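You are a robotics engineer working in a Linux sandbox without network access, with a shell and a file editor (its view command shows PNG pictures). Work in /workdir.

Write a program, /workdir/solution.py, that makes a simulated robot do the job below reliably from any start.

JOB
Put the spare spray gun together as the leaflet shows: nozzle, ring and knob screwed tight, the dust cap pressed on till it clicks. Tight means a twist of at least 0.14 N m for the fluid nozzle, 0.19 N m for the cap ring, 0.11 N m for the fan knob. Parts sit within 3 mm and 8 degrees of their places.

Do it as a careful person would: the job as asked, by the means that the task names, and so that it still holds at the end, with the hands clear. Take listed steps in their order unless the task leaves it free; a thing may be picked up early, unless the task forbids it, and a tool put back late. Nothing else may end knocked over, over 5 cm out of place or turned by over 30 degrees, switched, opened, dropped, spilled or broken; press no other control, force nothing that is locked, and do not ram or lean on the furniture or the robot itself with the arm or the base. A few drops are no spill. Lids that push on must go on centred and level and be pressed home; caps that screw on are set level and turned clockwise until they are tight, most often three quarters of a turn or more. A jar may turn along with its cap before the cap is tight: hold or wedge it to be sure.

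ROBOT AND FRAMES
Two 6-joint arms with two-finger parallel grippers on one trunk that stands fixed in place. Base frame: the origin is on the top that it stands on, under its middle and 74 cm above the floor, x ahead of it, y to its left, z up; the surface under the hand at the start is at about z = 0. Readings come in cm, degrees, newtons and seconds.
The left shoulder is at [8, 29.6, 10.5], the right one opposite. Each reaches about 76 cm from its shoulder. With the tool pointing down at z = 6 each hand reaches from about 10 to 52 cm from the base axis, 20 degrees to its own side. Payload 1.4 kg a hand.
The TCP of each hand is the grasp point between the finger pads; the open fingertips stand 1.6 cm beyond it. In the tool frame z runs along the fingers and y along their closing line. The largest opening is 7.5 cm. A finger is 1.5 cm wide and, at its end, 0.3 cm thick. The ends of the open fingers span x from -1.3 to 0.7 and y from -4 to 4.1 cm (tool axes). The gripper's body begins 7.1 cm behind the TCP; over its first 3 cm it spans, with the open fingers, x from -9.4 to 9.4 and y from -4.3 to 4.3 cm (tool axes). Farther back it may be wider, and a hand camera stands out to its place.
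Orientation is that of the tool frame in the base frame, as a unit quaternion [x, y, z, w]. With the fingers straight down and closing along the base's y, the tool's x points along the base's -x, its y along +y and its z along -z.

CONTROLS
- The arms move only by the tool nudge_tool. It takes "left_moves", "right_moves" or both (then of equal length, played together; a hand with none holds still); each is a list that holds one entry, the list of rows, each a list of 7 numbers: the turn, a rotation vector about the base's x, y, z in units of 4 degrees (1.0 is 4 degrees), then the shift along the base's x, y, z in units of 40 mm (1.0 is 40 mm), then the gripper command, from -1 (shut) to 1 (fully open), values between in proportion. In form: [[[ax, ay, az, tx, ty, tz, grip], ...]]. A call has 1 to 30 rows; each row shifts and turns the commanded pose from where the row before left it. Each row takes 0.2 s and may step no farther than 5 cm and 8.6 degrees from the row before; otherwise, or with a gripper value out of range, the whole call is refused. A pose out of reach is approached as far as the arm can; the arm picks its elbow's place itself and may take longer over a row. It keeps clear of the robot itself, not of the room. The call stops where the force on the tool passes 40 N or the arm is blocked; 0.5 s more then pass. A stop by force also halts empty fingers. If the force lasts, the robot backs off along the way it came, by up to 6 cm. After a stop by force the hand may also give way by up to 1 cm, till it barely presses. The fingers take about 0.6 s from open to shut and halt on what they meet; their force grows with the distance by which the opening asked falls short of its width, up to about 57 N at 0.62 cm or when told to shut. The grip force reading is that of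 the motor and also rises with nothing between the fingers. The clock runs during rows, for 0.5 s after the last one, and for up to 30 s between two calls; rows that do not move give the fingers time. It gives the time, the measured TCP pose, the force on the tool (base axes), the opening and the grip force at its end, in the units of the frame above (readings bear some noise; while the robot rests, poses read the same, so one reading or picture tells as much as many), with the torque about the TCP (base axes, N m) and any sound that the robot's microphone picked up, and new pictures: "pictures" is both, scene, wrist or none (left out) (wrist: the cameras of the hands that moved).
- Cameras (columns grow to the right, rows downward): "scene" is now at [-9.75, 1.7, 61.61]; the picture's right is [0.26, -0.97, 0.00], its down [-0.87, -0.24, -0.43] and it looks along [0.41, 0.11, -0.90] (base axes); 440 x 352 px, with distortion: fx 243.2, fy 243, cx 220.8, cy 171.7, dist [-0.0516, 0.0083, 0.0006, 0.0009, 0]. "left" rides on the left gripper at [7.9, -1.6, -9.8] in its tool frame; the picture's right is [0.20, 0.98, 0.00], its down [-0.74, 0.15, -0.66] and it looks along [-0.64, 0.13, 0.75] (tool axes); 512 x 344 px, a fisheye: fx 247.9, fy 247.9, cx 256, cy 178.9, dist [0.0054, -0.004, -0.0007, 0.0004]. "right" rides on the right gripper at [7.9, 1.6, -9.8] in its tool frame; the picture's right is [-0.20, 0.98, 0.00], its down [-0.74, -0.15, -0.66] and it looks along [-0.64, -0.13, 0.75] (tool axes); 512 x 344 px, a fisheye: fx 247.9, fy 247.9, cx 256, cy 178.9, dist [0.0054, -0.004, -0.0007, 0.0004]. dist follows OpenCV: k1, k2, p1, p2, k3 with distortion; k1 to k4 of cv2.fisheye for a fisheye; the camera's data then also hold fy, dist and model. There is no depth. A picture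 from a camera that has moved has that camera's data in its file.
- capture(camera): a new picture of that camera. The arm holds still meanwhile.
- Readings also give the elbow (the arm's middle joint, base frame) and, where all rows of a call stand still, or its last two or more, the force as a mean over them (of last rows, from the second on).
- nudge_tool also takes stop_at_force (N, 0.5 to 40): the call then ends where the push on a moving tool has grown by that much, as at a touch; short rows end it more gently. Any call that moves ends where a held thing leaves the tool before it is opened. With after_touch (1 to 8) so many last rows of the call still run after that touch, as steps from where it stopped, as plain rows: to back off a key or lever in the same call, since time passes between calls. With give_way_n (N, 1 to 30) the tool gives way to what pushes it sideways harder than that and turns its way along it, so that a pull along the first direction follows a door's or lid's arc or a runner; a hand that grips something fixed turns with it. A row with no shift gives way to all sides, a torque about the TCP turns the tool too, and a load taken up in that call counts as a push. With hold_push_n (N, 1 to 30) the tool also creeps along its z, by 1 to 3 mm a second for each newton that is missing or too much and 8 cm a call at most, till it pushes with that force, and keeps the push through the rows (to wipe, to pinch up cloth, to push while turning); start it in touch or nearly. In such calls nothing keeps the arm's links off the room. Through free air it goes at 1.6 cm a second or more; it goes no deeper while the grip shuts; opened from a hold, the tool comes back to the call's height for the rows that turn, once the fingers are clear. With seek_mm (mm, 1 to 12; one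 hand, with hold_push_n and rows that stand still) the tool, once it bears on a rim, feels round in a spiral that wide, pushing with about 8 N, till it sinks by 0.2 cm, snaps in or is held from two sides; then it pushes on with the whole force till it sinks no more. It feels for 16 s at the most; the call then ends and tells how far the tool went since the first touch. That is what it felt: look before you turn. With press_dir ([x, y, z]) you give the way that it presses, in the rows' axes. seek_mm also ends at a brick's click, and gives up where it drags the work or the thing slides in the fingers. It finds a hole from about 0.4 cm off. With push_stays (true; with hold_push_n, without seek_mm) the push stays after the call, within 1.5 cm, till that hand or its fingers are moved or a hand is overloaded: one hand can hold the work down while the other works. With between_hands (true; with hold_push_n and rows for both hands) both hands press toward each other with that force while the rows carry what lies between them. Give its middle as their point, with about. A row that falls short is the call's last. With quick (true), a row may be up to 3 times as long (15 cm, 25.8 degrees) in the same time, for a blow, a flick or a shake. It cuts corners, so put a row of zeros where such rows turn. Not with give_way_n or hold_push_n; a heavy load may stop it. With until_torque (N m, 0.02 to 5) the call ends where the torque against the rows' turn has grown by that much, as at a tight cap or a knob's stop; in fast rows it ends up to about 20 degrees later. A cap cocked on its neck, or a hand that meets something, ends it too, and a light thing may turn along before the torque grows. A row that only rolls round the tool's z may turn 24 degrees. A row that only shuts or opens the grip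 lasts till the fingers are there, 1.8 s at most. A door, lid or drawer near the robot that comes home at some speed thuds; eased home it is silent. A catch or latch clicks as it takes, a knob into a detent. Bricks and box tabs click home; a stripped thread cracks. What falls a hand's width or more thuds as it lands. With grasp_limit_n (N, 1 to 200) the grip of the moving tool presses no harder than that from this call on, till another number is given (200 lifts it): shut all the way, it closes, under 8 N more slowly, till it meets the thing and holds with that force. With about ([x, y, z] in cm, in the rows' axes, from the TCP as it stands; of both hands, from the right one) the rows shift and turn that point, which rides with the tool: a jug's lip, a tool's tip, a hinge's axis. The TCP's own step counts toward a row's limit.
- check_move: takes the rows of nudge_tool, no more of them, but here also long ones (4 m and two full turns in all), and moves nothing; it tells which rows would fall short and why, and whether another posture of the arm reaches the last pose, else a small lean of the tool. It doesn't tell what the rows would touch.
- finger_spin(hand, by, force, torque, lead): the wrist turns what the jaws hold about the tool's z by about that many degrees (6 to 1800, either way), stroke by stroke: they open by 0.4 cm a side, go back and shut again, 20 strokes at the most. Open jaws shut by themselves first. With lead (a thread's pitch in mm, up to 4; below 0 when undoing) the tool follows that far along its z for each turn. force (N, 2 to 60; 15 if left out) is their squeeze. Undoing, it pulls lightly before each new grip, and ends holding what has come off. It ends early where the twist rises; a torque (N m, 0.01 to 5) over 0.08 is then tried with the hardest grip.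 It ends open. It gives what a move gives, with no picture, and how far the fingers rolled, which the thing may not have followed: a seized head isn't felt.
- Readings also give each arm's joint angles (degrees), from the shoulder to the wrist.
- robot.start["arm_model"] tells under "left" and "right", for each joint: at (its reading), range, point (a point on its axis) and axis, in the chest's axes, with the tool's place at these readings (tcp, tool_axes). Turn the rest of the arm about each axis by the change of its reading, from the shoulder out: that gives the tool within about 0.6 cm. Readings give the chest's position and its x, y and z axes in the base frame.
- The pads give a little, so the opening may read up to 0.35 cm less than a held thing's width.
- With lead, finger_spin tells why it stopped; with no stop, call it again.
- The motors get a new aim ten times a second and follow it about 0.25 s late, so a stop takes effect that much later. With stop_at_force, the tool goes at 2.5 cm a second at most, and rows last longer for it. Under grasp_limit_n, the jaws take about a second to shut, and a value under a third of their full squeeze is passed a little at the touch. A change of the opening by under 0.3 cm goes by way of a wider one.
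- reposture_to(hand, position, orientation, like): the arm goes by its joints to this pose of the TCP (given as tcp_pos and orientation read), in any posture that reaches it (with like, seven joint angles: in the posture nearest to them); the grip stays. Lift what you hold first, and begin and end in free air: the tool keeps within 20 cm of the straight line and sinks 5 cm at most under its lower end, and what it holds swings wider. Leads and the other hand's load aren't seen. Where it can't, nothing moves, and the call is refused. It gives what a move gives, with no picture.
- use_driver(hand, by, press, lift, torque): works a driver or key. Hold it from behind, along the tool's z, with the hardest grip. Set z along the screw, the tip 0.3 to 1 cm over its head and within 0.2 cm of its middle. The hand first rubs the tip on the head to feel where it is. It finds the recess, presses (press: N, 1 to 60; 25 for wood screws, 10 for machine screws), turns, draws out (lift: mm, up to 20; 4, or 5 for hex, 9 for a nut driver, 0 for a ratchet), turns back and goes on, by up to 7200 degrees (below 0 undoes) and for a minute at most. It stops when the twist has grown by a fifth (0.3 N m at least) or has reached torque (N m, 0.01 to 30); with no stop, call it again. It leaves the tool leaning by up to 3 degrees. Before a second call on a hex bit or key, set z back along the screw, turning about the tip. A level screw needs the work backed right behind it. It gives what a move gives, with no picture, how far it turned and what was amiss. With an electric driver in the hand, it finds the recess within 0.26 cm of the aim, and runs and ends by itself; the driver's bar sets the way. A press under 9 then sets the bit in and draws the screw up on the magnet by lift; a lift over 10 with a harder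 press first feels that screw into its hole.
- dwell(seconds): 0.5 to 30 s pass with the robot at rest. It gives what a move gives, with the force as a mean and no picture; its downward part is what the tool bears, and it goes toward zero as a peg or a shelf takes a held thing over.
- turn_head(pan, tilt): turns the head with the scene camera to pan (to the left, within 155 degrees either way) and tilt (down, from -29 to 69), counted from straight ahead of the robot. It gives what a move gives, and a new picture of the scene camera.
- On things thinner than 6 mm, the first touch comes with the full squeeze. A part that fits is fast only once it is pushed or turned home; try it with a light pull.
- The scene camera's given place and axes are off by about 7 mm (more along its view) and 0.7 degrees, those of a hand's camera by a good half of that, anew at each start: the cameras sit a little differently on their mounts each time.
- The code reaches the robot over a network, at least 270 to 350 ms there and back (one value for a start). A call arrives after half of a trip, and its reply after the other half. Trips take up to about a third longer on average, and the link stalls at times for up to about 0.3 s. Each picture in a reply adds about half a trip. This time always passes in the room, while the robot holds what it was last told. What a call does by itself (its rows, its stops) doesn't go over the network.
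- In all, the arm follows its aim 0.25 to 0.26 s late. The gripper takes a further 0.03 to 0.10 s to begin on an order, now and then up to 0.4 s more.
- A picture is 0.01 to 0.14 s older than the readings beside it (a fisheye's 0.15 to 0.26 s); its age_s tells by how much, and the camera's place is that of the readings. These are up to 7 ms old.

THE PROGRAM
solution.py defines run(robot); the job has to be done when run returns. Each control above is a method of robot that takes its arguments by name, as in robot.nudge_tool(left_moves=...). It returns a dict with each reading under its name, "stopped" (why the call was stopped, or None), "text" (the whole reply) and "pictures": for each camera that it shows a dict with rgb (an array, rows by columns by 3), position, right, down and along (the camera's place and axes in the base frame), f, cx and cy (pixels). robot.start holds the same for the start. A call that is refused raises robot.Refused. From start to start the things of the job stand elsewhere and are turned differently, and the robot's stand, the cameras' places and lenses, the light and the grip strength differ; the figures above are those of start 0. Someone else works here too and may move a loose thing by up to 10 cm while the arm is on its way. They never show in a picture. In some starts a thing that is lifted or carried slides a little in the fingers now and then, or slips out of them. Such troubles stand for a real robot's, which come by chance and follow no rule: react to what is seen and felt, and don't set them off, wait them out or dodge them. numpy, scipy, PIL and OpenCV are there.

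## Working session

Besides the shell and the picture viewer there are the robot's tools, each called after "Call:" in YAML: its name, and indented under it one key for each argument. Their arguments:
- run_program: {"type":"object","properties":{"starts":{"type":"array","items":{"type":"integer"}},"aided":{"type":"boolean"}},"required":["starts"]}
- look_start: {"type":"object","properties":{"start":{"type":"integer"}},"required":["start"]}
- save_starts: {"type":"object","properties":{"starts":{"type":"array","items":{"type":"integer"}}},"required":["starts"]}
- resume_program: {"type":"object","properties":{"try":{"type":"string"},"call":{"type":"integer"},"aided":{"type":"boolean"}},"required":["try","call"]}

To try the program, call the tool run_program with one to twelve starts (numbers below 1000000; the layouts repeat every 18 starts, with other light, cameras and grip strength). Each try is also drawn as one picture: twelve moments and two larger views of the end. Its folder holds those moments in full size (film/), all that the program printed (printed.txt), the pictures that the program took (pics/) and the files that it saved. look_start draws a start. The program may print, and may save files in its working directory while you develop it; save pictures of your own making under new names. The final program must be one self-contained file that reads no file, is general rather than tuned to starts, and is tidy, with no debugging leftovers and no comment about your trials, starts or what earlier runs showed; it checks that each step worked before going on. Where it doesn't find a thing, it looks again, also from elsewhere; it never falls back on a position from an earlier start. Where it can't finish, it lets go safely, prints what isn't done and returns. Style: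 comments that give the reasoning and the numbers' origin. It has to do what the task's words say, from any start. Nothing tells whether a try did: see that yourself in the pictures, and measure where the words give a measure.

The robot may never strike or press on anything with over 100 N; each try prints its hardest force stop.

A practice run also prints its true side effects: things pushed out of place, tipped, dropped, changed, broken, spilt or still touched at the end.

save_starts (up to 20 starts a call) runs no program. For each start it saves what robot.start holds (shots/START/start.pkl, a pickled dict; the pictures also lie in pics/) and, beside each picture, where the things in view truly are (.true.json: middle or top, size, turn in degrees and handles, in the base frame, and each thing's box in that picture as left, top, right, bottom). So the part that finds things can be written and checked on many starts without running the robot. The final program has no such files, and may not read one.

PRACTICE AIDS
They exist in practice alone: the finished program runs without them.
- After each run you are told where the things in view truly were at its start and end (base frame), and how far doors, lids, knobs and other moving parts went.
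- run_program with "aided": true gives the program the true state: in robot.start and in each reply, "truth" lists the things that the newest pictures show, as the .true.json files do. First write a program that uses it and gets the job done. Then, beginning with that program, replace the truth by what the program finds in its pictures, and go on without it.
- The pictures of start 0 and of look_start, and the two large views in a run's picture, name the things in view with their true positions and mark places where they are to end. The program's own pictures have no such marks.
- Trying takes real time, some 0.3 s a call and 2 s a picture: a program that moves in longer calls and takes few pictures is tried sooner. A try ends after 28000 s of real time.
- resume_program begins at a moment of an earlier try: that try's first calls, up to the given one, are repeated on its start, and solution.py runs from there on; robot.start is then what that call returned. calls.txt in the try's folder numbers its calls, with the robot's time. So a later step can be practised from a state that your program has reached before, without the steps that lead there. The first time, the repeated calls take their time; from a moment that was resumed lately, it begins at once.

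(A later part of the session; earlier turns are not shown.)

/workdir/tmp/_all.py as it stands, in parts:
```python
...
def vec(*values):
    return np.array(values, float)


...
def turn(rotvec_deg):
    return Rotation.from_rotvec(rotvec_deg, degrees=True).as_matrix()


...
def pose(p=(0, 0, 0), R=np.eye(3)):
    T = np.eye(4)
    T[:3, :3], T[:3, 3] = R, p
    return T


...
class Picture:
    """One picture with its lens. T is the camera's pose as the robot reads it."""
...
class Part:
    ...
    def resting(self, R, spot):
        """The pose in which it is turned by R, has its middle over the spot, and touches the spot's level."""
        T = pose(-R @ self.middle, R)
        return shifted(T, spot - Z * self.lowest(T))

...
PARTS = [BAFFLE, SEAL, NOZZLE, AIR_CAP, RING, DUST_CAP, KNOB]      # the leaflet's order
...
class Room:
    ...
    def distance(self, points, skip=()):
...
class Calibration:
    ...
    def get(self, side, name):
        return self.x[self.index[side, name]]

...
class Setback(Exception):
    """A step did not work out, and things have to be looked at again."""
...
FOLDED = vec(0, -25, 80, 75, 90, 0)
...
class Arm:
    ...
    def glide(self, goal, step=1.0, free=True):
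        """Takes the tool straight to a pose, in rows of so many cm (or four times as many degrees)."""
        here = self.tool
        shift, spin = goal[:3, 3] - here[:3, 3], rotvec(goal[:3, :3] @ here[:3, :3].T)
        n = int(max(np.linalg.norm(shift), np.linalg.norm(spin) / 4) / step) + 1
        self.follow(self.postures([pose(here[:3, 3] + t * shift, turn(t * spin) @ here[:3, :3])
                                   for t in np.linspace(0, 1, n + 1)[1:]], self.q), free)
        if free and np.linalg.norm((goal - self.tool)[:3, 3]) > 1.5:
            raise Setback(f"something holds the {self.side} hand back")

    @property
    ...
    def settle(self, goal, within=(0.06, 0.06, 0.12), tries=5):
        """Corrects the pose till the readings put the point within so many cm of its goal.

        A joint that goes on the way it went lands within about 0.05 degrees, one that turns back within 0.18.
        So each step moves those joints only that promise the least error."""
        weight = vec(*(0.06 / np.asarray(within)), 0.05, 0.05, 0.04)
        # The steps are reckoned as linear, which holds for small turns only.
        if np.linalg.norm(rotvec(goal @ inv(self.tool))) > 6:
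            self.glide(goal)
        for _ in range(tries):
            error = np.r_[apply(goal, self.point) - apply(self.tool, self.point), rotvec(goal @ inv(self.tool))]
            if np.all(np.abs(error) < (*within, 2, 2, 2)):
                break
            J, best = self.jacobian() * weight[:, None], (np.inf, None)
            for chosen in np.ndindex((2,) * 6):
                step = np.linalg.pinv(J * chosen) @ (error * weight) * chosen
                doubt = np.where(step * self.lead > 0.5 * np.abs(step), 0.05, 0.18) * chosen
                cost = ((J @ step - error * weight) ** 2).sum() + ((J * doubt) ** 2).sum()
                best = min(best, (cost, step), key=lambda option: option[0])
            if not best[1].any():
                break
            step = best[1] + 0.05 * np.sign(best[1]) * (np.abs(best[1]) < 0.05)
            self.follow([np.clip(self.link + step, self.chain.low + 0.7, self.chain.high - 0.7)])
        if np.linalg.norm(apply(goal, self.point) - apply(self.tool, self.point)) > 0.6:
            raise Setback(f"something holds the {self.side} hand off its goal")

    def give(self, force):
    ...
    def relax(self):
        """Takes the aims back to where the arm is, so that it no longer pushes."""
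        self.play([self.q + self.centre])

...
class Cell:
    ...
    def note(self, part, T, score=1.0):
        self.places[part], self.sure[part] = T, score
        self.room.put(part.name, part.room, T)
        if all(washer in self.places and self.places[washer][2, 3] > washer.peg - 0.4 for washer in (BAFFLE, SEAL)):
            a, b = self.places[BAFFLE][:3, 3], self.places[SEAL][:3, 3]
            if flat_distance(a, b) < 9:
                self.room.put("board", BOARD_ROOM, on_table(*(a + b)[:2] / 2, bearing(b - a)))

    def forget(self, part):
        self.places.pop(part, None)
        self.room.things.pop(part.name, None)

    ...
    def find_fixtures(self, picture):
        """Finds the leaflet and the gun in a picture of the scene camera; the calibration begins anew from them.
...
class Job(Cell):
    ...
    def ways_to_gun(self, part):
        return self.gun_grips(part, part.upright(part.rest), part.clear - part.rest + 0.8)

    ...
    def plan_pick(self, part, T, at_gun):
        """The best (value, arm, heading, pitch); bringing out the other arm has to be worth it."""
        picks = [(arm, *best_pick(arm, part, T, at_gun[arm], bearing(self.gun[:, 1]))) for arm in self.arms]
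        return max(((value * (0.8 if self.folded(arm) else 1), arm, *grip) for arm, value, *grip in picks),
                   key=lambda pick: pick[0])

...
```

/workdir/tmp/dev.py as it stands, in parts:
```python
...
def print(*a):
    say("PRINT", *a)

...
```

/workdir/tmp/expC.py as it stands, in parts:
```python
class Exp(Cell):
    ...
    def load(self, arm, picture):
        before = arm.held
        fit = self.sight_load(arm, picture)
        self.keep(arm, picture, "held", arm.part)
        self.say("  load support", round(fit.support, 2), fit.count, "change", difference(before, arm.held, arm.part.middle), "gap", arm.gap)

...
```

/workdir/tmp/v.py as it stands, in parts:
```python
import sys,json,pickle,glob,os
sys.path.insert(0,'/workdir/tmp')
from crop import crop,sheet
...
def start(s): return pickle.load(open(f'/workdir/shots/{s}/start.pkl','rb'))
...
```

View /workdir/runs/043_start569/film.png

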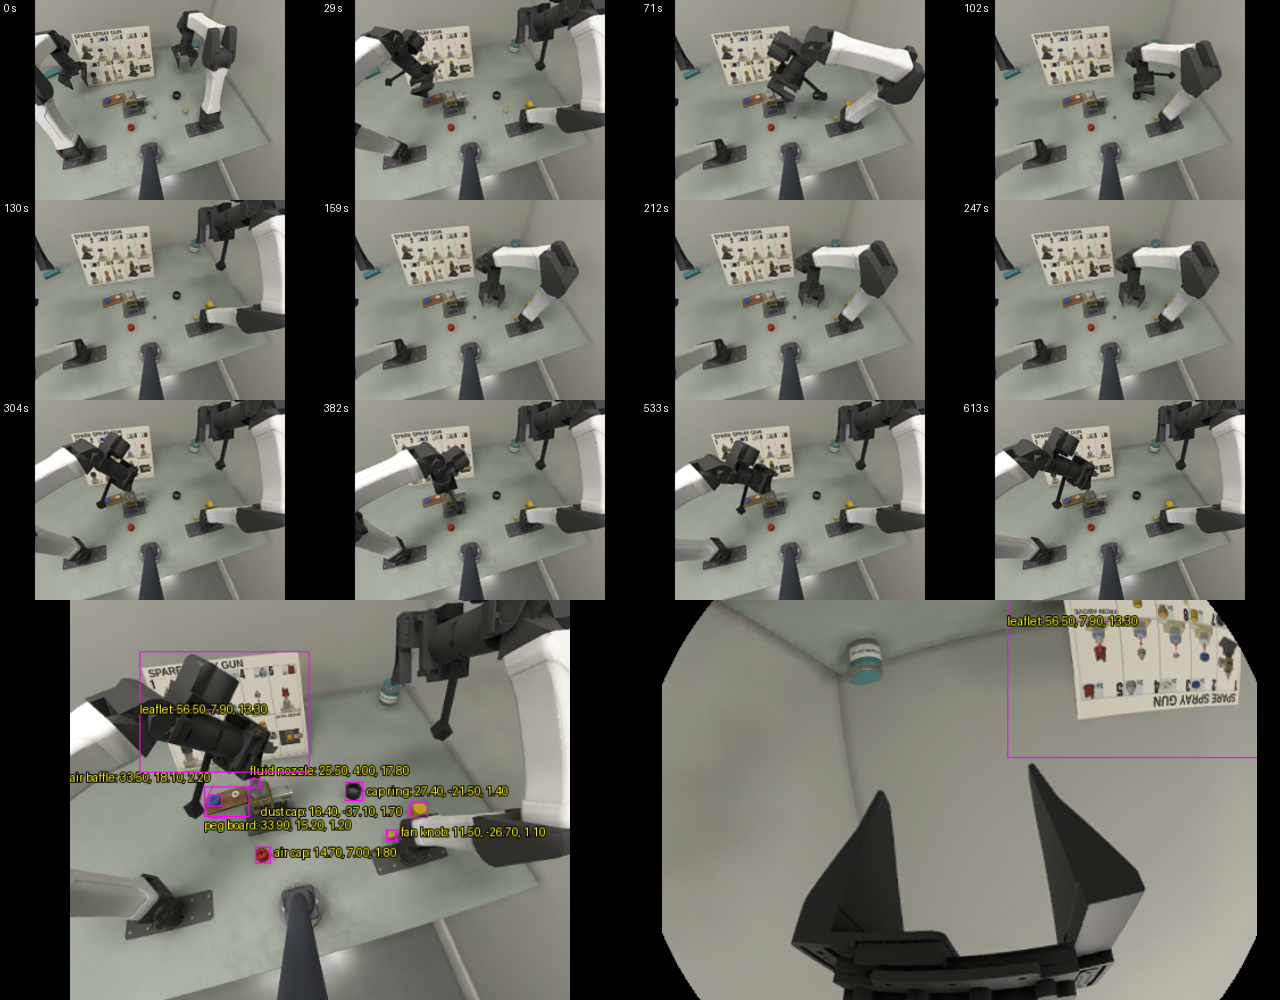

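```bash
cd /workdir; cat > tmp/e1.py <<'E'
import sys; sys.path.insert(0,'/workdir/tmp'); from ed import *
sub('h_', '''        here = self.tool
        shift, spin''', '''        here, centre = self.tool, self.centre
        shift, spin''')
sub('h_', '''            raise Setback(f"something holds the {self.side} hand back")
''', '''            self.held_back(centre)

    def held_back(self, centre):
        """What the last moves seemed to tell of the arm's sag came from a touch, so the old figure is restored."""
        self.centre = centre
        self.relax()
        raise Setback(f"something holds the {self.side} hand back")
''')
sub('h_', '''        weight = vec(*(0.06 / np.asarray(within)), 0.05, 0.05, 0.04)
''', '''        weight, centre = vec(*(0.06 / np.asarray(within)), 0.05, 0.05, 0.04), self.centre
''')
sub('h_', '''            raise Setback(f"something holds the {self.side} hand off its goal")
''', '''            self.held_back(centre)
''')
E
python tmp/e1.py; cat tmp/dry.py | head -70; cat tmp/v.py | head -30; cat src/f_room.py | sed -n 1,80p; cat src/e_kin.py | sed -n 1,45p
```

```text
# kinematic dry run: follows rows exactly; pictures are the start's
import pickle,sys,copy,json,numpy as np,os
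sys.path.insert(0,'/workdir'); os.chdir('/tmp')
import solution as S
from scipy.spatial.transform import Rotation as Rot
class Rb:
    class Refused(Exception): pass
    def __init__(s,n):
        s.start=pickle.load(open(f'/workdir/shots/{n}/start.pkl','rb')); s.c={h:S.Chain(s.start,h) for h in('left','right')}
        s.start['truth']=[t for c in ('scene','left','right') for t in json.load(open(f'/workdir/shots/{n}/pics/000_{c}.true.json'))['things']]
        s.q={h:c.at.copy() for h,c in s.c.items()}; s.g={h:7.5 for h in s.c}; s.n=0; s.rows=0
    def reply(s):
        r=dict(s.start); r['stopped']=None; r['time_s']=s.n*0.9+s.rows*.2; r['pictures']={}
        for h,c in s.c.items():
            T=c.forward(s.q[h])[0][0]; r[h+'_tcp_pos']=T[:3,3]; r[h+'_orientation']=Rot.from_matrix(T[:3,:3]).as_quat(); r[h+'_joint angles']=np.insert(s.q[h],2,0); r[h+'_finger_gap']=s.g[h]
        return r
    def capture(s,camera): return dict(pictures={camera:s.start['pictures'][camera]})
    def nudge_tool(s,**k):
        s.n+=1
        for h,c in s.c.items():
            for row in k.get(h+'_moves',[[]])[0]:
                row=np.array(row); s.rows+=1; assert np.linalg.norm(row[:3])*4<=8.6 and np.linalg.norm(row[3:6])*4<=5,row
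                T=c.forward(s.q[h])[0][0]; T=S.pose(T[:3,3]+row[3:6]*4,S.turn(row[:3]*4)@T[:3,:3])
                q,m=c.inverse(T,s.q[h]); s.q[h]=q[0]; s.g[h]=(row[6]+1)*3.75
                if not m[0] or (q[0]<c.low).any() or (q[0]>c.high).any(): print('LIMIT',h,q)
        return s.reply()
for n in sys.argv[1:]:
    r=Rb(n); S.run(r); print('calls',r.n,'rows',r.rows)
import sys,json,pickle,glob,os
sys.path.insert(0,'/workdir/tmp')
from crop import crop,sheet
_src=''.join(open(f).read() for f in sorted(glob.glob('/workdir/src/[a-y]_*.py')))
exec(compile(_src,'/workdir/tmp/_all.py','exec'))
open('/workdir/tmp/_all.py','w').write(_src)
np.set_printoptions(precision=2,suppress=True,linewidth=170)
def load(path):
    path=path.replace('.png','')
    d=json.load(open(path+'.json')); d['rgb']=cv2.imread(path+'.png')[...,::-1].copy()
    p=Picture(d); p.name=path; return p
def start(s): return pickle.load(open(f'/workdir/shots/{s}/start.pkl','rb'))
def draw(pic,sets,sc=3,box=None,label=None,margin=15):
    """sets: list of (pixels,color bgr)"""
    allp=np.vstack([s[0] for s in sets]+[np.zeros((0,2))])
    if box is None:
        if len(allp)==0: box=(0,0,*pic.size.astype(int))
        else:
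            lo=np.maximum(allp.min(0)-margin,0).astype(int); hi=np.minimum(allp.max(0)+margin,pic.size).astype(int); box=(*lo,*hi)
    x0,y0,x1,y1=box
    im=cv2.resize(np.clip(pic.rgb,0,255).astype(np.uint8)[y0:y1,x0:x1,::-1],None,fx=sc,fy=sc,interpolation=cv2.INTER_CUBIC)
    for px,col in sets:
        for u,v in px:
            cv2.circle(im,(int(((u-x0+.5)*sc-.5)*16),int(((v-y0+.5)*sc-.5)*16)),12 if sc>2 else 8,col,-1,cv2.LINE_AA,4)
    if pic.fisheye: im=im[::-1,::-1].copy()
    if label: cv2.putText(im,label,(3,12),0,0.4,(0,255,255),1)
    return im
def loadlog(run):
    L=pickle.load(open(f'/workdir/runs/{run}/log.pkl','rb'))
    for r in [L['start']]+[c[2] for c in L['calls']]:


# ---------------------------------------------------------------- keeping clear

class Room:
    """The table and all that stands on it, as boxes and upright cylinders."""

    def __init__(self):
        self.things = {}

    def put(self, name, obstacles, T=np.eye(4)):
        self.things[name] = [(inv(T @ place), half, radius) for place, half, radius in obstacles]

    def distance(self, points, skip=()):
        points = points.astype(np.float32)
        best = np.full(points.shape[:-1], 99.0) if "table" in skip else points[..., 2].copy()
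        for name, obstacles in self.things.items():
            for view, half, radius in obstacles if name not in skip else ():
                view = view.astype(np.float32)
                x, y, z = np.moveaxis(np.abs(points @ view[:3, :3].T + view[:3, 3]) - half.astype(np.float32), -1, 0)
                side = np.hypot(np.maximum(x, 0), np.maximum(y, 0)) + np.minimum(np.maximum(x, y), 0) - radius
                d = np.hypot(np.maximum(side, 0), np.maximum(z, 0)) + np.minimum(np.maximum(side, z), 0)
                best = np.minimum(best, d)
        return best


# Degrees of each joint that move the hand about as far as one row may (4 cm or 8 degrees).
STRIDE = vec(5.5, 5.5, 6.5, 8, 8, 8)
# A little chance in each choice keeps a second try from repeating the first.
CHANCE = np.random.default_rng(0)


def between(a, b, fineness=1.0):
    """Postures on the straight way from a to b, without a."""
    n = max(1, int(np.ceil(np.linalg.norm((b - a) / STRIDE) * fineness)))
    return np.linspace(a, b, n + 1)[1:]


def route(clearance, start, goal, known, low, high, margin):
    """The corners of a short way between two postures, or None: a roadmap whose edges are checked on demand.

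    Its nodes are random ones and the known ones; by these a hand can always leave the way it came.
    Near an end that is itself closer than the margin to something, the way only has to get no closer."""
    ends = np.array([start, goal])
    at_ends = np.minimum(clearance(ends), margin) - 0.2

    def free(postures):
        away = np.linalg.norm((postures[:, None] - ends) / STRIDE, axis=2)
        return clearance(postures) >= np.minimum((at_ends + 0.7 * np.maximum(away - 0.5, 0)).min(1), margin)

    if free(between(start, goal, 3)).all():
        return ends
    for count, spread in ((200, 3), (500, 5), (900, 8)):
        along = np.clip(CHANCE.uniform(-0.3, 1.3, (count, 1)), 0, 1)
        aside = CHANCE.normal(size=(count, 6)) * STRIDE * spread * CHANCE.uniform(0.2, 1, (count, 1))
        nodes = np.vstack([known, np.clip(start + along * (goal - start) + aside, low + 3, high - 3)])
        nodes = np.vstack([ends, nodes[free(nodes)]])
        cost = np.linalg.norm((nodes[:, None] - nodes) / STRIDE, axis=2) + 1.5
        checked = set()
        for _ in range(count):
            lengths, before = dijkstra(cost, indices=0, return_predecessors=True)
            if np.isinf(lengths[1]):
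                break
            path = [1]
            while path[0]:
                path.insert(0, before[path[0]])
            for i, j in zip(path, path[1:]):
                if (i, j) not in checked and not free(between(nodes[i], nodes[j], 3)).all():
                    cost[i, j] = cost[j, i] = 0
                    break
                checked.add((i, j))
            else:
                return nodes[path]
    return None


# ---------------------------------------------------------------- kinematics

def hand_axes(heading, pitch):
    """The tool's axes when it leans forward by pitch from straight down, facing that heading."""
    return turn(Z * heading) @ turn(Y * (180 - pitch))


class Chain:
    """One arm's six joints (degrees), for many postures at once."""

    JOINTS = [0, 1, 3, 4, 5, 6]     # the third entry of the robot's lists is no joint

    def __init__(self, start, side):
        model = start["arm_model"][side]
        chest = pose(start["chest position"], np.array(start["chest axes"], float).T)
        self.at = np.array(model["at"], float)[self.JOINTS]
        self.low, self.high = np.array(model["range"], float)[self.JOINTS].T
        # Near the fifth joint's ends the wrist is straight, and rows no longer tell its other two joints where to go.
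        self.low[4], self.high[4] = self.low[4] + 18, self.high[4] - 18
        self.points = apply(chest, model["point"])[self.JOINTS]
        self.axes = unit(np.array(model["axis"], float)[self.JOINTS] @ chest[:3, :3].T)
        u, _, v = np.linalg.svd(np.array(model["tool_axes"], float).T)
        self.tool = chest @ pose(model["tcp"], u @ v)
        self.base = self.points[0] * (1, 1, 0)
        self.cross = np.cross(np.eye(3)[None], self.axes[:, None])

    def forward(self, q):
        """Tool poses, and each joint's point and axis."""
        a = np.radians(np.atleast_2d(q) - self.at)[..., None, None]
        turns = np.eye(3) + np.sin(a) * self.cross + (1 - np.cos(a)) * (self.cross @ self.cross)
        R, t = np.tile(np.eye(3), (len(a), 1, 1)), np.zeros((len(a), 3))
        points, axes = [], []
        for i, (point, axis) in enumerate(zip(self.points, self.axes)):
            points.append(R @ point + t)
            axes.append(R @ axis)
            R = R @ turns[:, i]
            t = points[-1] - R @ point
        T = np.tile(np.eye(4), (len(a), 1, 1))
        T[:, :3, :3], T[:, :3, 3] = R, t
        return T @ self.tool, np.stack(points, 1), np.stack(axes, 1)

    def jacobian(self, q):
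        """The tool's shift (cm) and turn (degrees) for a degree of each joint."""
```

```bash
cd /workdir; cat > tmp/mv.py <<'E'
import glob,pickle,numpy as np
P=('air baffle','nozzle seal','fluid nozzle','air cap','cap ring','dust cap','fan knob')
seen=set();n=0
for d in sorted(glob.glob('runs/0[1-4]*/log.pkl')):
    if int(d[5:8]) not in (16,22,23,29,42,43): continue
    L=pickle.load(open(d,'rb')); first={}; out=[]
    for i,r in enumerate([L['start']]+[c[2] for c in L['calls']]):
        t=r.get('truth') or []; t=t['things'] if isinstance(t,dict) else t
        for x in t:
            if x['name'] not in P: continue
            c=np.array(x['centre']); f=first.setdefault(x['name'],[c,False])
            if f[1]: continue
            if abs(c[2]-f[0][2])>0.5: f[1]=True
            elif np.linalg.norm(c-f[0])>2: out.append(f"{x['name']} {f[0][:2]}->{c[:2]} {np.linalg.norm(c-f[0]):.1f} @{i}"); f[1]=True
    n+=bool(first)
    if out: print(d.split('/')[1],'; '.join(out))
print(n)
E
python tmp/mv.py
```

```text
016_start0 air cap [13.  15.7]->[20.9 14.7] 8.0 @201
016_start4 air cap [12.6  0.4]->[ 7.7 -5.7] 7.8 @145
016_start6 air cap [ 31.3 -18.2]->[ 21.8 -17.1] 9.6 @167
016_start7 dust cap [15.4 -8.4]->[  7.7 -18.5] 12.7 @349
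016_start9 dust cap [22.9 16.4]->[22.6 21.8] 5.4 @285
022_start15 air cap [ 27.3 -13.9]->[23.7 -9.3] 5.8 @193
023_start10 fluid nozzle [ 35.  -25.4]->[ 39.  -18.9] 7.6 @64
023_start17 fluid nozzle [ 48.  -14.3]->[44.5 -9. ] 6.4 @66
042_start124 fluid nozzle [22.3 30.3]->[18.4 38.5] 9.1 @91
042_start128 fluid nozzle [40.3  1.3]->[46.7 -1.4] 6.9 @70
043_start569 fan knob [ 16.6 -23.2]->[ 11.5 -26.8] 6.2 @14
58
```

```bash
cd /workdir; cat tmp/dryall.sh; cat tmp/dry3.py | head -60; grep -n "def hand_balls" -A32 src/*.py | cut -d- -f3- | head -50; grep -n "def links" -A14 src/e_kin.py
```

```text
cd /workdir/tmp; sed "s#os.chdir('/tmp')#os.makedirs('/tmp/b',exist_ok=True); os.chdir('/tmp/b')#" dry2.py > dry3.py
python dry2.py 0 1 2 3 4 5 6 7 8 | grep -v "is on\|put together" > o1.txt & python dry3.py 9 10 11 12 13 14 15 16 17 | grep -v "is on\|put together" > o2.txt; wait; cat o1.txt o2.txt | uniq -c | cut -c1-200 | head -45
# kinematic dry run with stubbed sight
from v import *
import time
exec(open('/workdir/tmp/dev.py').read())
os.makedirs('/tmp/b',exist_ok=True); os.chdir('/tmp/b')
BY={p.name:p for p in PARTS}
class Rb:
    class Refused(Exception): pass
    def __init__(s,n):
        s.start=start(n); s.c={h:Chain(s.start,h) for h in('left','right')}
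        s.things={t['name']:t for m in (n,n+18,n+36) for f in glob.glob(f'/workdir/shots/{m}/pics/000_*.true.json') for t in json.load(open(f))['things']}
        s.q={h:c.at.copy() for h,c in s.c.items()}; s.g={h:7.5 for h in s.c}; s.n=0; s.rows=0; s.width=2
    def reply(s):
        r=dict(s.start); r['stopped']=None; r['time_s']=s.n*0.95+s.rows*.2; r['pictures']={}; r['heard']='snap' if s.width==3.6 and min(s.g.values())<3.7 else None
        for h,c in s.c.items():
            T=c.forward(s.q[h])[0][0]; r[h+'_tcp_pos']=T[:3,3]; r[h+'_orientation']=Rotation.from_matrix(T[:3,:3]).as_quat(); r[h+'_joint angles']=np.insert(s.q[h],2,0); r[h+'_finger_gap']=s.g[h]
        return r
    def capture(s,camera): s.n+=1; return dict(pictures={camera:s.start['pictures'][camera]})
    def nudge_tool(s,**k):
        s.n+=1
        for h,c in s.c.items():
            for row in k.get(h+'_moves',[[]])[0]:
                row=np.array(row); s.rows+=1; assert np.linalg.norm(row[:3])*4<=8.6 and np.linalg.norm(row[3:6])*4<=5,row
                T=c.forward(s.q[h])[0][0]; T=pose(T[:3,3]+row[3:6]*4,turn(row[:3]*4)@T[:3,:3])
                q,m=c.inverse(T,s.q[h]); s.q[h]=q[0]; s.g[h]=(row[6]+1)*3.75 or s.width
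                if not m[0] or (q[0]<c.low).any() or (q[0]>c.high).any(): say('LIMIT',h,q)
        return s.reply()
DEAD_BAND*=1e-3; PLAY*=1e-3
LEAN=float(os.environ.get('LEAN',0)); rnd=np.random.default_rng(1)
class Stub(Job):
    def survey(s,view,weight=1):
        if s.sure: return
        for p in PARTS:
            t=s.robot._r.things.get(p.name)
            if t is None: s.set_fitted(p,pose(p.axis+p.seat*Z)); say('skipped',p.name); continue
            lean=LEAN and (p.falls()[1:][:1+(LEAN>100)] or [0])[-1]
            s.note(p,p.resting(turn(Z*t['yaw'])@turn(Y*lean),vec(*t['centre'][:2],p.peg)))
    def view(s,*a): return None
    def sight_part(s,v,part,r): return 1,s.places[part]
    def sight_gun(s,*a): return True
    def sight_fingers(s,*a): return True
    def sight_load(s,*a): return True
    def sight_horns(s,*a):
        if RING in s.fitted and not hasattr(s,'_h'): s._h=1; s.set_fitted(AIR_CAP,AIR_CAP.upright(16,97))
    def sight_fitted(s,arm,pic,part): return pose(part.axis+part.seat*Z,s.fitted[part][:3,:3])
    def shut(s,arm,part,sq,*a): s.robot._r.width=part.width-0.1; super().shut(arm,part,sq)
    def resistance(s,arm,part): return 1.0*(s.turned[part]>360*part.turns)
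class Trial(Dev,Stub): pass
Logged.save=lambda *a:None
for n in sys.argv[1:]:
    open('dbg.txt','w'); Dev.turned=dict.fromkeys(PARTS,0.0); t=time.time(); r=Rb(int(n)); _p=_print; _print=lambda *a,**k:_p(*a,**k) if k else None; run(r); _print=_p
    L=open('dbg.txt').read(); open(f'/workdir/tmp/dry_{n}.txt','w').write(L)
    _print(n,'calls',r.n,'time',round(r.reply()['time_s']),'cpu',round(time.time()-t),'relays',L.count('put down'),'limits',L.count('LIMIT'),[l.split('PRINT ')[1] for l in L.split('\n') if 'PRINT' in l and 'is on' not in l][:4], L[-600:] if 'Traceback' in L else '',flush=True)
src/c_shapes.py:31:def hand_balls(gap, camera):
    """Balls (x, y, z, radius) that cover the blades, tips first, the slides, the motor and the camera on its rod."""
    blade = [(0.2, 0.1, 1.3, 0.3), (-0.5, 0.1, 1.2, 0.3), (0.2, 0.2, 0, 0.45), (-1.3, 0.2, 0, 0.45),
             (0.1, 0.4, -1.5, 0.6), (-2.3, 0.3, -1.5, 0.6), (0, 0.8, -3, 0.8), (-3.3, 0.6, -3, 0.8),
             (-0.2, 1.2, -5, 1.2), (-2.6, 1.2, -5, 1.2), (-5, 1, -5, 1.2),
             (-0.4, 1.2, -7, 1.4), (-3, 1.2, -7, 1.4), (-5.8, 1.2, -7, 1.4), (-8.6, 0.8, -7, 1.3)]
    balls = [(x, side * (gap / 2 + y), z, r) for x, y, z, r in blade for side in (1, -1)]
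    balls += [(x, y, -8.6, 1.9) for x in (-8, -5.5, -3, -0.6) for y in (-2.7, 0, 2.7)]
    balls += [(-4.4, 0, z, 3.3) for z in (-12, -15, -18)] + [(-8.4, 0, -11, 1.8)]
    balls += [(x, camera[1], -11.5, 0.9) for x in (1, 3, 5, 7)]
    return np.array(balls + [(*(camera + (1.0, 0, -1.1)), 2.3)])


# ---------------------------------------------------------------- the gun and the leaflet

# The gun's frame: z up its axis from the table, x away from the labels, the FAN arm along -y.
# All sizes were measured by fitting these shapes to hand-camera pictures from many sides.
HEAD_TOP, POST_TOP, NEEDLE_TOP = 15.2, 17.2, 18.3
STUD, ARM_TOP, STUD_TOP = vec(0, -6.62, 0), 12.0, 13.2


def label(x, ys, zs):
    return Mark([(x, ys[0], zs[0]), (x, ys[1], zs[0]), (x, ys[1], zs[1]), (x, ys[0], zs[1])], -X, "label")


GUN = [block((-4.5, 4.5), (-6, 6), (0, 0.65), "iron", 0.08),
       block((-3.2, 3.2), (-3.4, 3.4), (0, 4.75), "iron", 0.4),
       lathe([(2.08, 4.7), (2.08, 7.8)], "black"),
       block((-2.61, 2.61), (-2.61, 2.61), (7.8, 13.2), "brass", 0.28),
       lathe([(1.89, 13.2), (1.89, HEAD_TOP)], "steel"),
       lathe([(0.46, HEAD_TOP), (0.46, POST_TOP)], "steel", 16),
       lathe([(0.1, POST_TOP), (0.1, NEEDLE_TOP)], "steel", 8, traced=False),
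       block((-1.4, 1.4), (-8.05, -2.3), (9.2, ARM_TOP), "steel", 0.2),
90:    def links(self, q):
91-        """The base, upper arm, forearm and wrist as rods: (one end, other end, radius)."""
92-        _, p, axes = self.forward(q)
93-        foot = np.broadcast_to(self.base, p[:, 0].shape)
94-        return [(foot, p[:, 1], 5.0), (p[:, 1], p[:, 2], 4.6), (p[:, 2], p[:, 3], 5.0),
95-                (p[:, 4] - 4 * axes[:, 4] * np.sign(((p[:, 4] - p[:, 5]) * axes[:, 4]).sum(1))[:, None], p[:, 4], 4.0)]
96-
97-
98-def rod_distance(points, a, b):
99-    """Distance of points (postures x points x 3) from rods (postures x 3)."""
100-    d, ab = points - a[:, None], (b - a)[:, None]
101-    t = np.clip((d * ab).sum(-1) / (ab * ab).sum(-1), 0, 1)
102-    return np.linalg.norm(d - t[..., None] * ab, axis=-1)
```

```bash
cd /workdir/tmp; cat > m1.py <<'E'
# share of moved places without any grip
from v import *
rnd=np.random.default_rng(int(sys.argv[1]))
class Rb:
    def __init__(s,n):
        s.start=start(n)
        s.things={t['name']:t for m in (n,n+18,n+500-500%18+18) for f in glob.glob(f'/workdir/shots/{m}/pics/000_*.true.json') for t in json.load(open(f))['things']}
def setup(n):
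    r=Rb(n); j=Job(r); j.find_fixtures(Picture(r.start['pictures']['scene']))
    for p in PARTS:
        t=r.things.get(p.name)
        if t: j.note(p,p.resting(turn(Z*t['yaw']),vec(*t['centre'][:2],p.peg)))
    for a in j.arms: a.q=FOLDED.copy()
    return j
if __name__=='__main__':
  res=[]
  for n in range(int(sys.argv[1]),18,2):
    j=setup(n)
    for p in PARTS[2:]:
        if p not in j.places: continue
        T0=j.places[p]; j.forget(p); at=j.ways_to_gun(p); k=0
        for _ in range(40):
            spot=T0[:3,3]+turn(Z*rnd.uniform(0,360))@X*rnd.uniform(5,10)
            plate=max(abs(spot[0]-6)-4.5,abs(abs(spot[1])-30)-11)
            if j.room.distance(spot[None]+Z,['table','berth','stand'])[0]<p.radius+1 or plate<p.radius-0.3 or np.hypot(spot[0]+.5,spot[1])<5+p.radius or spot[0]<0: continue
            T=pose(spot,T0[:3,:3]); v=j.plan_pick(p,T,at)[0]; res.append((n,p.name,*spot[:2],v)); k+=1
            if k==5: break
  pickle.dump(res,open(f'm1_{sys.argv[1]}.pkl','wb'))
E
time (python m1.py 0 & python m1.py 1; wait); python - <<'E'
import pickle
R=pickle.load(open('m1_0.pkl','rb'))+pickle.load(open('m1_1.pkl','rb'))
print(len(R),sum(r[4]==0 for r in R),sum(0<r[4]<1e-3 for r in R))
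print([(r[0],r[1][-4:],round(r[2]),round(r[3])) for r in R if r[4]==0])
E
```

```text
440 3 25
[(16, 'zzle', 15, 29), (1, 'zzle', 11, 31), (11, 'knob', 13, -28)]
real	4m38.072s
user	8m33.778s
sys	0m16.028s
```

```bash
cd /workdir; grep -n "held_back" src/h_arm.py; awk 'length>120{print FILENAME": "FNR}' src/*.py; timeout 560 bash tmp/dryall.sh; ./build.sh tmp/dev.py
```

```text
274:            self.held_back(centre)
276:    def held_back(self, centre):
316:            self.held_back(centre)
      1 0 calls 366 time 872 cpu 45 relays 1 limits 0 [] 
      1 1 calls 346 time 842 cpu 31 relays 0 limits 0 [] 
      1 2 calls 349 time 856 cpu 30 relays 0 limits 0 [] 
      1 3 calls 378 time 858 cpu 30 relays 0 limits 0 [] 
      1 4 calls 344 time 830 cpu 33 relays 0 limits 0 [] 
      1 5 calls 376 time 870 cpu 29 relays 0 limits 0 [] 
      1 6 calls 354 time 846 cpu 31 relays 0 limits 0 [] 
      1 7 calls 341 time 829 cpu 32 relays 0 limits 0 [] 
      1 8 calls 341 time 831 cpu 25 relays 0 limits 0 [] 
      1 9 calls 343 time 833 cpu 31 relays 0 limits 0 [] 
      1 10 calls 387 time 863 cpu 28 relays 0 limits 0 [] 
      1 11 calls 312 time 793 cpu 28 relays 0 limits 0 [] 
      1 12 calls 345 time 832 cpu 31 relays 0 limits 0 [] 
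      1 13 calls 325 time 809 cpu 28 relays 0 limits 0 [] 
      1 14 calls 370 time 910 cpu 44 relays 1 limits 0 [] 
      1 15 calls 346 time 838 cpu 31 relays 0 limits 0 [] 
      1 16 calls 349 time 842 cpu 33 relays 0 limits 0 [] 
      1 the air cap's horns stay askew
      1 17 calls 429 time 938 cpu 26 relays 0 limits 0 [] 
2561 solution.py
```

Call:
run_program:
  starts: [130,131,132,133,134,135,136,137,138,139,140,141]
  aided: true

```text
start 130: the program ran to its end; ended at 1004 s after 409 calls; force stops 0; side effects: none; picture: runs/044_start130/film.png
truly, at the start (base frame, cm): air baffle middle [32.2, 31.1, 2.2], turned -89.0 degrees; nozzle seal middle [32.2, 24.9, 2.0], turned -89.0 degrees; air cap middle [12.6, 0.4, 1.8], turned 71.0 degrees; fluid nozzle middle [40.9, 20.9, 1.1], turned 35.0 degrees; cap ring middle [25.8, -16.6, 1.4], turned 174.0 degrees; dust cap middle [40.9, 8.1, 1.7], turned -42.0 degrees; fan knob middle [40.4, -20.3, 1.1], turned -112.0 degrees; peg board middle [32.2, 28.1, 1.2], turned -89.0 degrees; leaflet middle [58.0, -6.8, 13.3], turned -84.0 degrees; sealed lacquer tin middle [70.5, -49.0, 3.9], turned -130.0 degrees; painted swatch middle [71.5, 56.0, 0.9], turned -65.0 degrees
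truly, at the end (base frame, cm): cap ring middle [30.5, 4.0, 15.4], turned -162.0 degrees; dust cap middle [30.5, 4.0, 18.6], turned 28.0 degrees; fan knob middle [30.5, -2.6, 13.1], turned -65.0 degrees; peg board middle [32.2, 28.1, 1.2], turned -89.0 degrees
time 1004.0 calls 409

start 131: the program ran to its end; ended at 1128 s after 465 calls; force stops 0; side effects: none; picture: runs/044_start131/film.png
truly, at the start (base frame, cm): air baffle middle [20.1, 42.3, 2.2], turned -62.0 degrees; nozzle seal middle [23.0, 36.8, 2.0], turned -62.0 degrees; air cap middle [21.2, 9.9, 1.8], turned 95.0 degrees; fluid nozzle middle [34.0, 31.3, 1.1], turned 8.0 degrees; cap ring middle [31.7, 6.7, 1.4], turned -112.0 degrees; dust cap middle [55.2, -1.7, 1.7], turned -13.0 degrees; fan knob middle [18.7, 17.6, 1.1], turned 83.0 degrees; peg board middle [21.5, 39.7, 1.2], turned -62.0 degrees; leaflet middle [57.2, 27.8, 13.3], turned -76.0 degrees; sealed lacquer tin middle [70.5, -34.0, 3.9], turned -130.0 degrees
truly, at the end (base frame, cm): cap ring middle [30.5, 19.0, 15.4], turned -106.0 degrees; dust cap middle [30.5, 19.0, 18.6], turned -24.0 degrees; fan knob middle [30.5, 12.4, 13.1], turned 118.0 degrees; peg board middle [21.5, 39.7, 1.2], turned -62.0 degrees; leaflet middle [57.2, 27.8, 13.3], turned -76.0 degrees
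time 1127.8 calls 465

start 132: the program ran to its end; ended at 1030 s after 437 calls; force stops 0; side effects: none; picture: runs/044_start132/film.png
truly, at the start (base frame, cm): air baffle middle [33.5, 45.9, 2.2], turned -91.0 degrees; nozzle seal middle [33.4, 39.7, 2.0], turned -91.0 degrees; air cap middle [31.3, -18.2, 1.8], turned -149.0 degrees; fluid nozzle middle [13.5, 43.5, 1.1], turned 129.0 degrees; cap ring middle [24.1, 28.6, 1.4], turned -65.0 degrees; dust cap middle [13.5, -7.0, 1.7], turned 29.0 degrees; fan knob middle [28.3, 3.4, 1.1], turned 75.0 degrees; peg board middle [33.5, 42.9, 1.2], turned -91.0 degrees; sealed lacquer tin middle [70.5, -34.0, 3.9], turned -130.0 degrees; leaflet middle [55.5, 7.7, 13.3], turned -86.0 degrees
truly, at the end (base frame, cm): cap ring middle [30.5, 19.0, 15.4], turned -39.0 degrees; dust cap middle [30.5, 19.0, 18.6], turned 80.0 degrees; fan knob middle [30.5, 12.4, 13.1], turned 55.0 degrees; peg board middle [33.5, 42.9, 1.2], turned -91.0 degrees; leaflet middle [55.5, 7.7, 13.3], turned -86.0 degrees
time 1030.2 calls 437

start 133: the program ran to its end; ended at 1022 s after 406 calls; force stops 0; side effects: none; picture: runs/044_start133/film.png
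truly, at the start (base frame, cm): air baffle middle [26.2, 27.3, 2.2], turned -81.0 degrees; nozzle seal middle [27.1, 21.2, 2.0], turned -81.0 degrees; air cap middle [42.2, -31.4, 1.8], turned -123.0 degrees; fluid nozzle middle [38.1, 12.1, 1.1], turned -83.0 degrees; cap ring middle [23.7, -19.7, 1.4], turned 97.0 degrees; dust cap middle [15.4, -8.4, 1.7], turned 4.0 degrees; fan knob middle [31.1, -29.7, 1.1], turned 82.0 degrees; peg board middle [26.6, 24.3, 1.2], turned -81.0 degrees; leaflet middle [54.1, 5.8, 13.3], turned -87.0 degrees; sealed lacquer tin middle [65.5, -49.0, 3.9], turned -130.0 degrees; painted swatch middle [66.5, 56.0, 0.9], turned -65.0 degrees
truly, at the end (base frame, cm): cap ring middle [25.5, 4.0, 15.4], turned 171.0 degrees; dust cap middle [25.5, 4.0, 18.6], turned 17.0 degrees; fan knob middle [25.5, -2.6, 13.1], turned 169.0 degrees; peg board middle [26.6, 24.3, 1.2], turned -81.0 degrees; leaflet middle [54.1, 5.8, 13.3], turned -87.0 degrees
time 1022.0 calls 406

start 134: the program ran to its end; ended at 996 s after 419 calls; force stops 0; side effects: none; picture: runs/044_start134/film.png
truly, at the start (base frame, cm): air baffle middle [21.7, 29.1, 2.2], turned -71.0 degrees; nozzle seal middle [23.7, 23.2, 2.0], turned -71.0 degrees; air cap middle [38.1, 6.9, 1.8], turned 170.0 degrees; fluid nozzle middle [11.2, 12.0, 1.1], turned 57.0 degrees; cap ring middle [33.8, -15.4, 1.4], turned 92.0 degrees; dust cap middle [11.5, -3.8, 1.7], turned 8.0 degrees; fan knob middle [24.7, -13.9, 1.1], turned -108.0 degrees; peg board middle [22.7, 26.3, 1.2], turned -71.0 degrees; leaflet middle [56.7, 2.4, 13.3], turned -93.0 degrees; sealed lacquer tin middle [65.5, -49.0, 3.9], turned -130.0 degrees;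 painted swatch middle [66.5, 56.0, 0.9], turned -65.0 degrees
truly, at the end (base frame, cm): air baffle middle [25.5, 3.9, 15.6], turned -33.0 degrees; air cap middle [25.5, 4.0, 17.8], turned -84.0 degrees; fluid nozzle middle [25.5, 4.0, 17.5], turned 128.0 degrees; cap ring middle [25.5, 4.0, 15.4], turned 117.0 degrees; dust cap middle [25.5, 4.0, 18.6], turned -59.0 degrees; fan knob middle [25.5, -2.6, 13.1], turned -39.0 degrees; peg board middle [22.7, 26.3, 1.2], turned -71.0 degrees
time 995.4 calls 419

start 135: the program ran to its end; ended at 991 s after 425 calls; force stops 0; side effects: none; picture: runs/044_start135/film.png
truly, at the start (base frame, cm): air baffle middle [31.7, 29.1, 2.2], turned -85.0 degrees; nozzle seal middle [32.2, 23.0, 2.0], turned -85.0 degrees; air cap middle [14.9, -7.1, 1.8], turned 108.0 degrees; fluid nozzle middle [35.4, 14.1, 1.1], turned 22.0 degrees; cap ring middle [24.2, -33.6, 1.4], turned 94.0 degrees; dust cap middle [22.9, 16.4, 1.7], turned 128.0 degrees; fan knob middle [47.8, -15.6, 1.1], turned -136.0 degrees; peg board middle [32.0, 26.1, 1.2], turned -85.0 degrees; leaflet middle [54.2, 15.3, 13.3], turned -88.0 degrees; sealed lacquer tin middle [65.5, -49.0, 3.9], turned -130.0 degrees; painted swatch middle [66.5, 56.0, 0.9], turned -65.0 degrees
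truly, at the end (base frame, cm): cap ring middle [25.5, 4.0, 15.4], turned -145.0 degrees; dust cap middle [25.5, 4.0, 18.6], turned 78.0 degrees; fan knob middle [25.5, -2.6, 13.1], turned -106.0 degrees; peg board middle [31.9, 26.2, 1.2], turned -85.0 degrees; leaflet middle [54.2, 15.3, 13.3], turned -88.0 degrees
time 991.3 calls 425

start 136: the program ran to its end; ended at 1134 s after 467 calls; force stops 0; side effects: none; picture: runs/044_start136/film.png
truly, at the start (base frame, cm): air baffle middle [16.5, 4.4, 2.2], turned -81.0 degrees; air cap middle [26.0, -29.0, 1.8], turned 40.0 degrees; fluid nozzle middle [35.0, -25.4, 1.1], turned -128.0 degrees; cap ring middle [37.7, -7.0, 1.4], turned 74.0 degrees; dust cap middle [50.1, -23.6, 1.7], turned -51.0 degrees; fan knob middle [30.1, -1.3, 1.1], turned -44.0 degrees; painted swatch middle [21.6, 51.3, 0.9], turned -20.0 degrees; leaflet middle [54.4, 0.4, 13.3], turned -51.0 degrees; peg board middle [17.0, 1.4, 1.2], turned -81.0 degrees
truly, at the end (base frame, cm): cap ring middle [29.3, -14.5, 15.4], turned 97.0 degrees; dust cap middle [29.3, -14.5, 18.6], turned -36.0 degrees; fan knob middle [34.0, -19.2, 13.1], turned 82.0 degrees; painted swatch middle [21.6, 51.3, 0.9], turned -20.0 degrees
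time 1133.7 calls 467

start 137: the program ran to its end; ended at 1148 s after 487 calls; force stops 0; side effects: none; picture: runs/044_start137/film.png
truly, at the start (base frame, cm): air baffle middle [33.5, 18.1, 2.2], turned -83.0 degrees; nozzle seal middle [34.2, 12.0, 2.0], turned -83.0 degrees; air cap middle [14.7, 7.0, 1.8], turned -77.0 degrees; fluid nozzle middle [17.5, -5.9, 1.1], turned 20.0 degrees; cap ring middle [27.4, -21.5, 1.4], turned 104.0 degrees; fan knob middle [16.6, -23.2, 1.1], turned 137.0 degrees; peg board middle [33.9, 15.2, 1.2], turned -83.0 degrees; leaflet middle [56.5, 7.9, 13.3], turned -94.0 degrees; sealed lacquer tin middle [65.5, -49.0, 3.9], turned -130.0 degrees; painted swatch middle [66.5, 56.0, 0.9], turned -65.0 degrees
truly, at the end (base frame, cm): cap ring middle [25.5, 4.0, 15.4], turned -171.0 degrees; dust cap middle [25.5, 4.0, 18.6], turned 22.0 degrees; fan knob middle [25.5, -2.6, 13.1], turned -88.0 degrees; peg board middle [33.8, 15.2, 1.2], turned -83.0 degrees; leaflet middle [56.5, 7.9, 13.3], turned -94.0 degrees
time 1147.4 calls 487

start 138: the program ran to its end; ended at 981 s after 394 calls; force stops 0; side effects: none; picture: runs/044_start138/film.png
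truly, at the start (base frame, cm): air baffle middle [36.0, 33.8, 2.2], turned -87.0 degrees; nozzle seal middle [36.3, 27.6, 2.0], turned -87.0 degrees; air cap middle [10.7, -14.8, 1.8], turned 115.0 degrees; fluid nozzle middle [26.0, 4.3, 1.1], turned 13.0 degrees; cap ring middle [9.5, -5.0, 1.4], turned -133.0 degrees; dust cap middle [16.7, 11.2, 1.7], turned 97.0 degrees; fan knob middle [31.4, 0.5, 1.1], turned -40.0 degrees; peg board middle [36.2, 30.8, 1.2], turned -87.0 degrees; leaflet middle [61.3, 6.4, 13.3], turned -72.0 degrees; sealed lacquer tin middle [70.5, -39.0, 3.9], turned -130.0 degrees
truly, at the end (base frame, cm): cap ring middle [30.5, 14.0, 15.4], turned 18.0 degrees; dust cap middle [30.5, 14.0, 18.6], turned 92.0 degrees; fan knob middle [30.5, 7.4, 13.1], turned -88.0 degrees; peg board middle [36.1, 30.8, 1.2], turned -87.0 degrees
time 980.4 calls 394

start 139: the program ran to its end; ended at 1034 s after 428 calls; force stops 0; side effects: none; picture: runs/044_start139/film.png
truly, at the start (base frame, cm): air baffle middle [18.7, 22.6, 2.2], turned -101.0 degrees; nozzle seal middle [17.6, 16.5, 2.0], turned -101.0 degrees; air cap middle [37.4, 18.0, 1.8], turned -176.0 degrees; fluid nozzle middle [34.9, 29.4, 1.1], turned 41.0 degrees; cap ring middle [13.9, -1.5, 1.4], turned 165.0 degrees; dust cap middle [21.8, -30.5, 1.7], turned 150.0 degrees; fan knob middle [22.0, 3.4, 1.1], turned -123.0 degrees; leaflet middle [58.9, 20.4, 13.3], turned -82.0 degrees; peg board middle [18.2, 19.7, 1.2], turned -101.0 degrees; sealed lacquer tin middle [70.5, -44.0, 3.9], turned -130.0 degrees
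truly, at the end (base frame, cm): cap ring middle [30.5, 9.0, 15.4], turned -171.0 degrees; dust cap middle [30.5, 9.0, 18.6], turned 136.0 degrees; fan knob middle [30.5, 2.4, 13.1], turned -104.0 degrees; peg board middle [18.2, 19.7, 1.2], turned -101.0 degrees; leaflet middle [58.9, 20.4, 13.3], turned -82.0 degrees
time 1033.4 calls 428

start 140: the program ran to its end; ended at 1044 s after 440 calls; force stops 0; side effects: none; picture: runs/044_start140/film.png
truly, at the start (base frame, cm): air baffle middle [21.2, 38.1, 2.2], turned -122.0 degrees; air cap middle [31.8, -24.9, 1.8], turned -149.0 degrees; fluid nozzle middle [21.6, 2.9, 1.1], turned 97.0 degrees; cap ring middle [14.7, -4.7, 1.4], turned 160.0 degrees; dust cap middle [33.9, 7.8, 1.7], turned 91.0 degrees; fan knob middle [28.5, 28.4, 1.1], turned -122.0 degrees; leaflet middle [53.5, 22.7, 13.3], turned -88.0 degrees; peg board middle [19.6, 35.6, 1.2], turned -122.0 degrees; sealed lacquer tin middle [65.5, -39.0, 3.9], turned -130.0 degrees
truly, at the end (base frame, cm): cap ring middle [25.5, 14.0, 15.4], turned -165.0 degrees; dust cap middle [25.5, 14.0, 18.6], turned 34.0 degrees; fan knob middle [25.5, 7.4, 13.1], turned 173.0 degrees; peg board middle [19.6, 35.6, 1.2], turned -122.0 degrees; leaflet middle [53.5, 22.7, 13.3], turned -88.0 degrees
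time 1044.3 calls 440

start 141: the program ran to its end; ended at 1076 s after 460 calls; force stops 0; side effects: none; picture: runs/044_start141/film.png
truly, at the start (base frame, cm): air baffle middle [16.9, 21.7, 2.2], turned -66.0 degrees; air cap middle [27.3, -13.9, 1.8], turned -136.0 degrees; fluid nozzle middle [37.2, 34.5, 1.1], turned 14.0 degrees; cap ring middle [28.7, -26.6, 1.4], turned -143.0 degrees; dust cap middle [18.9, 3.1, 1.7], turned 70.0 degrees; fan knob middle [36.3, -12.6, 1.1], turned -99.0 degrees; peg board middle [18.1, 18.9, 1.2], turned -66.0 degrees; leaflet middle [56.6, -3.9, 13.3], turned -92.0 degrees; sealed lacquer tin middle [65.5, -49.0, 3.9], turned -130.0 degrees; painted swatch middle [66.5, 56.0, 0.9], turned -65.0 degrees
truly, at the end (base frame, cm): air baffle middle [25.5, 3.9, 15.6], turned -179.0 degrees; air cap middle [25.5, 4.0, 17.8], turned -88.0 degrees; fluid nozzle middle [25.5, 4.0, 17.5], turned -48.0 degrees; cap ring middle [25.5, 4.0, 15.4], turned -47.0 degrees; dust cap middle [25.5, 4.0, 18.6], turned 152.0 degrees; fan knob middle [25.5, -2.6, 13.1], turned -74.0 degrees; peg board middle [18.1, 18.9, 1.2], turned -66.0 degrees
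time 1075.6 calls 460
```

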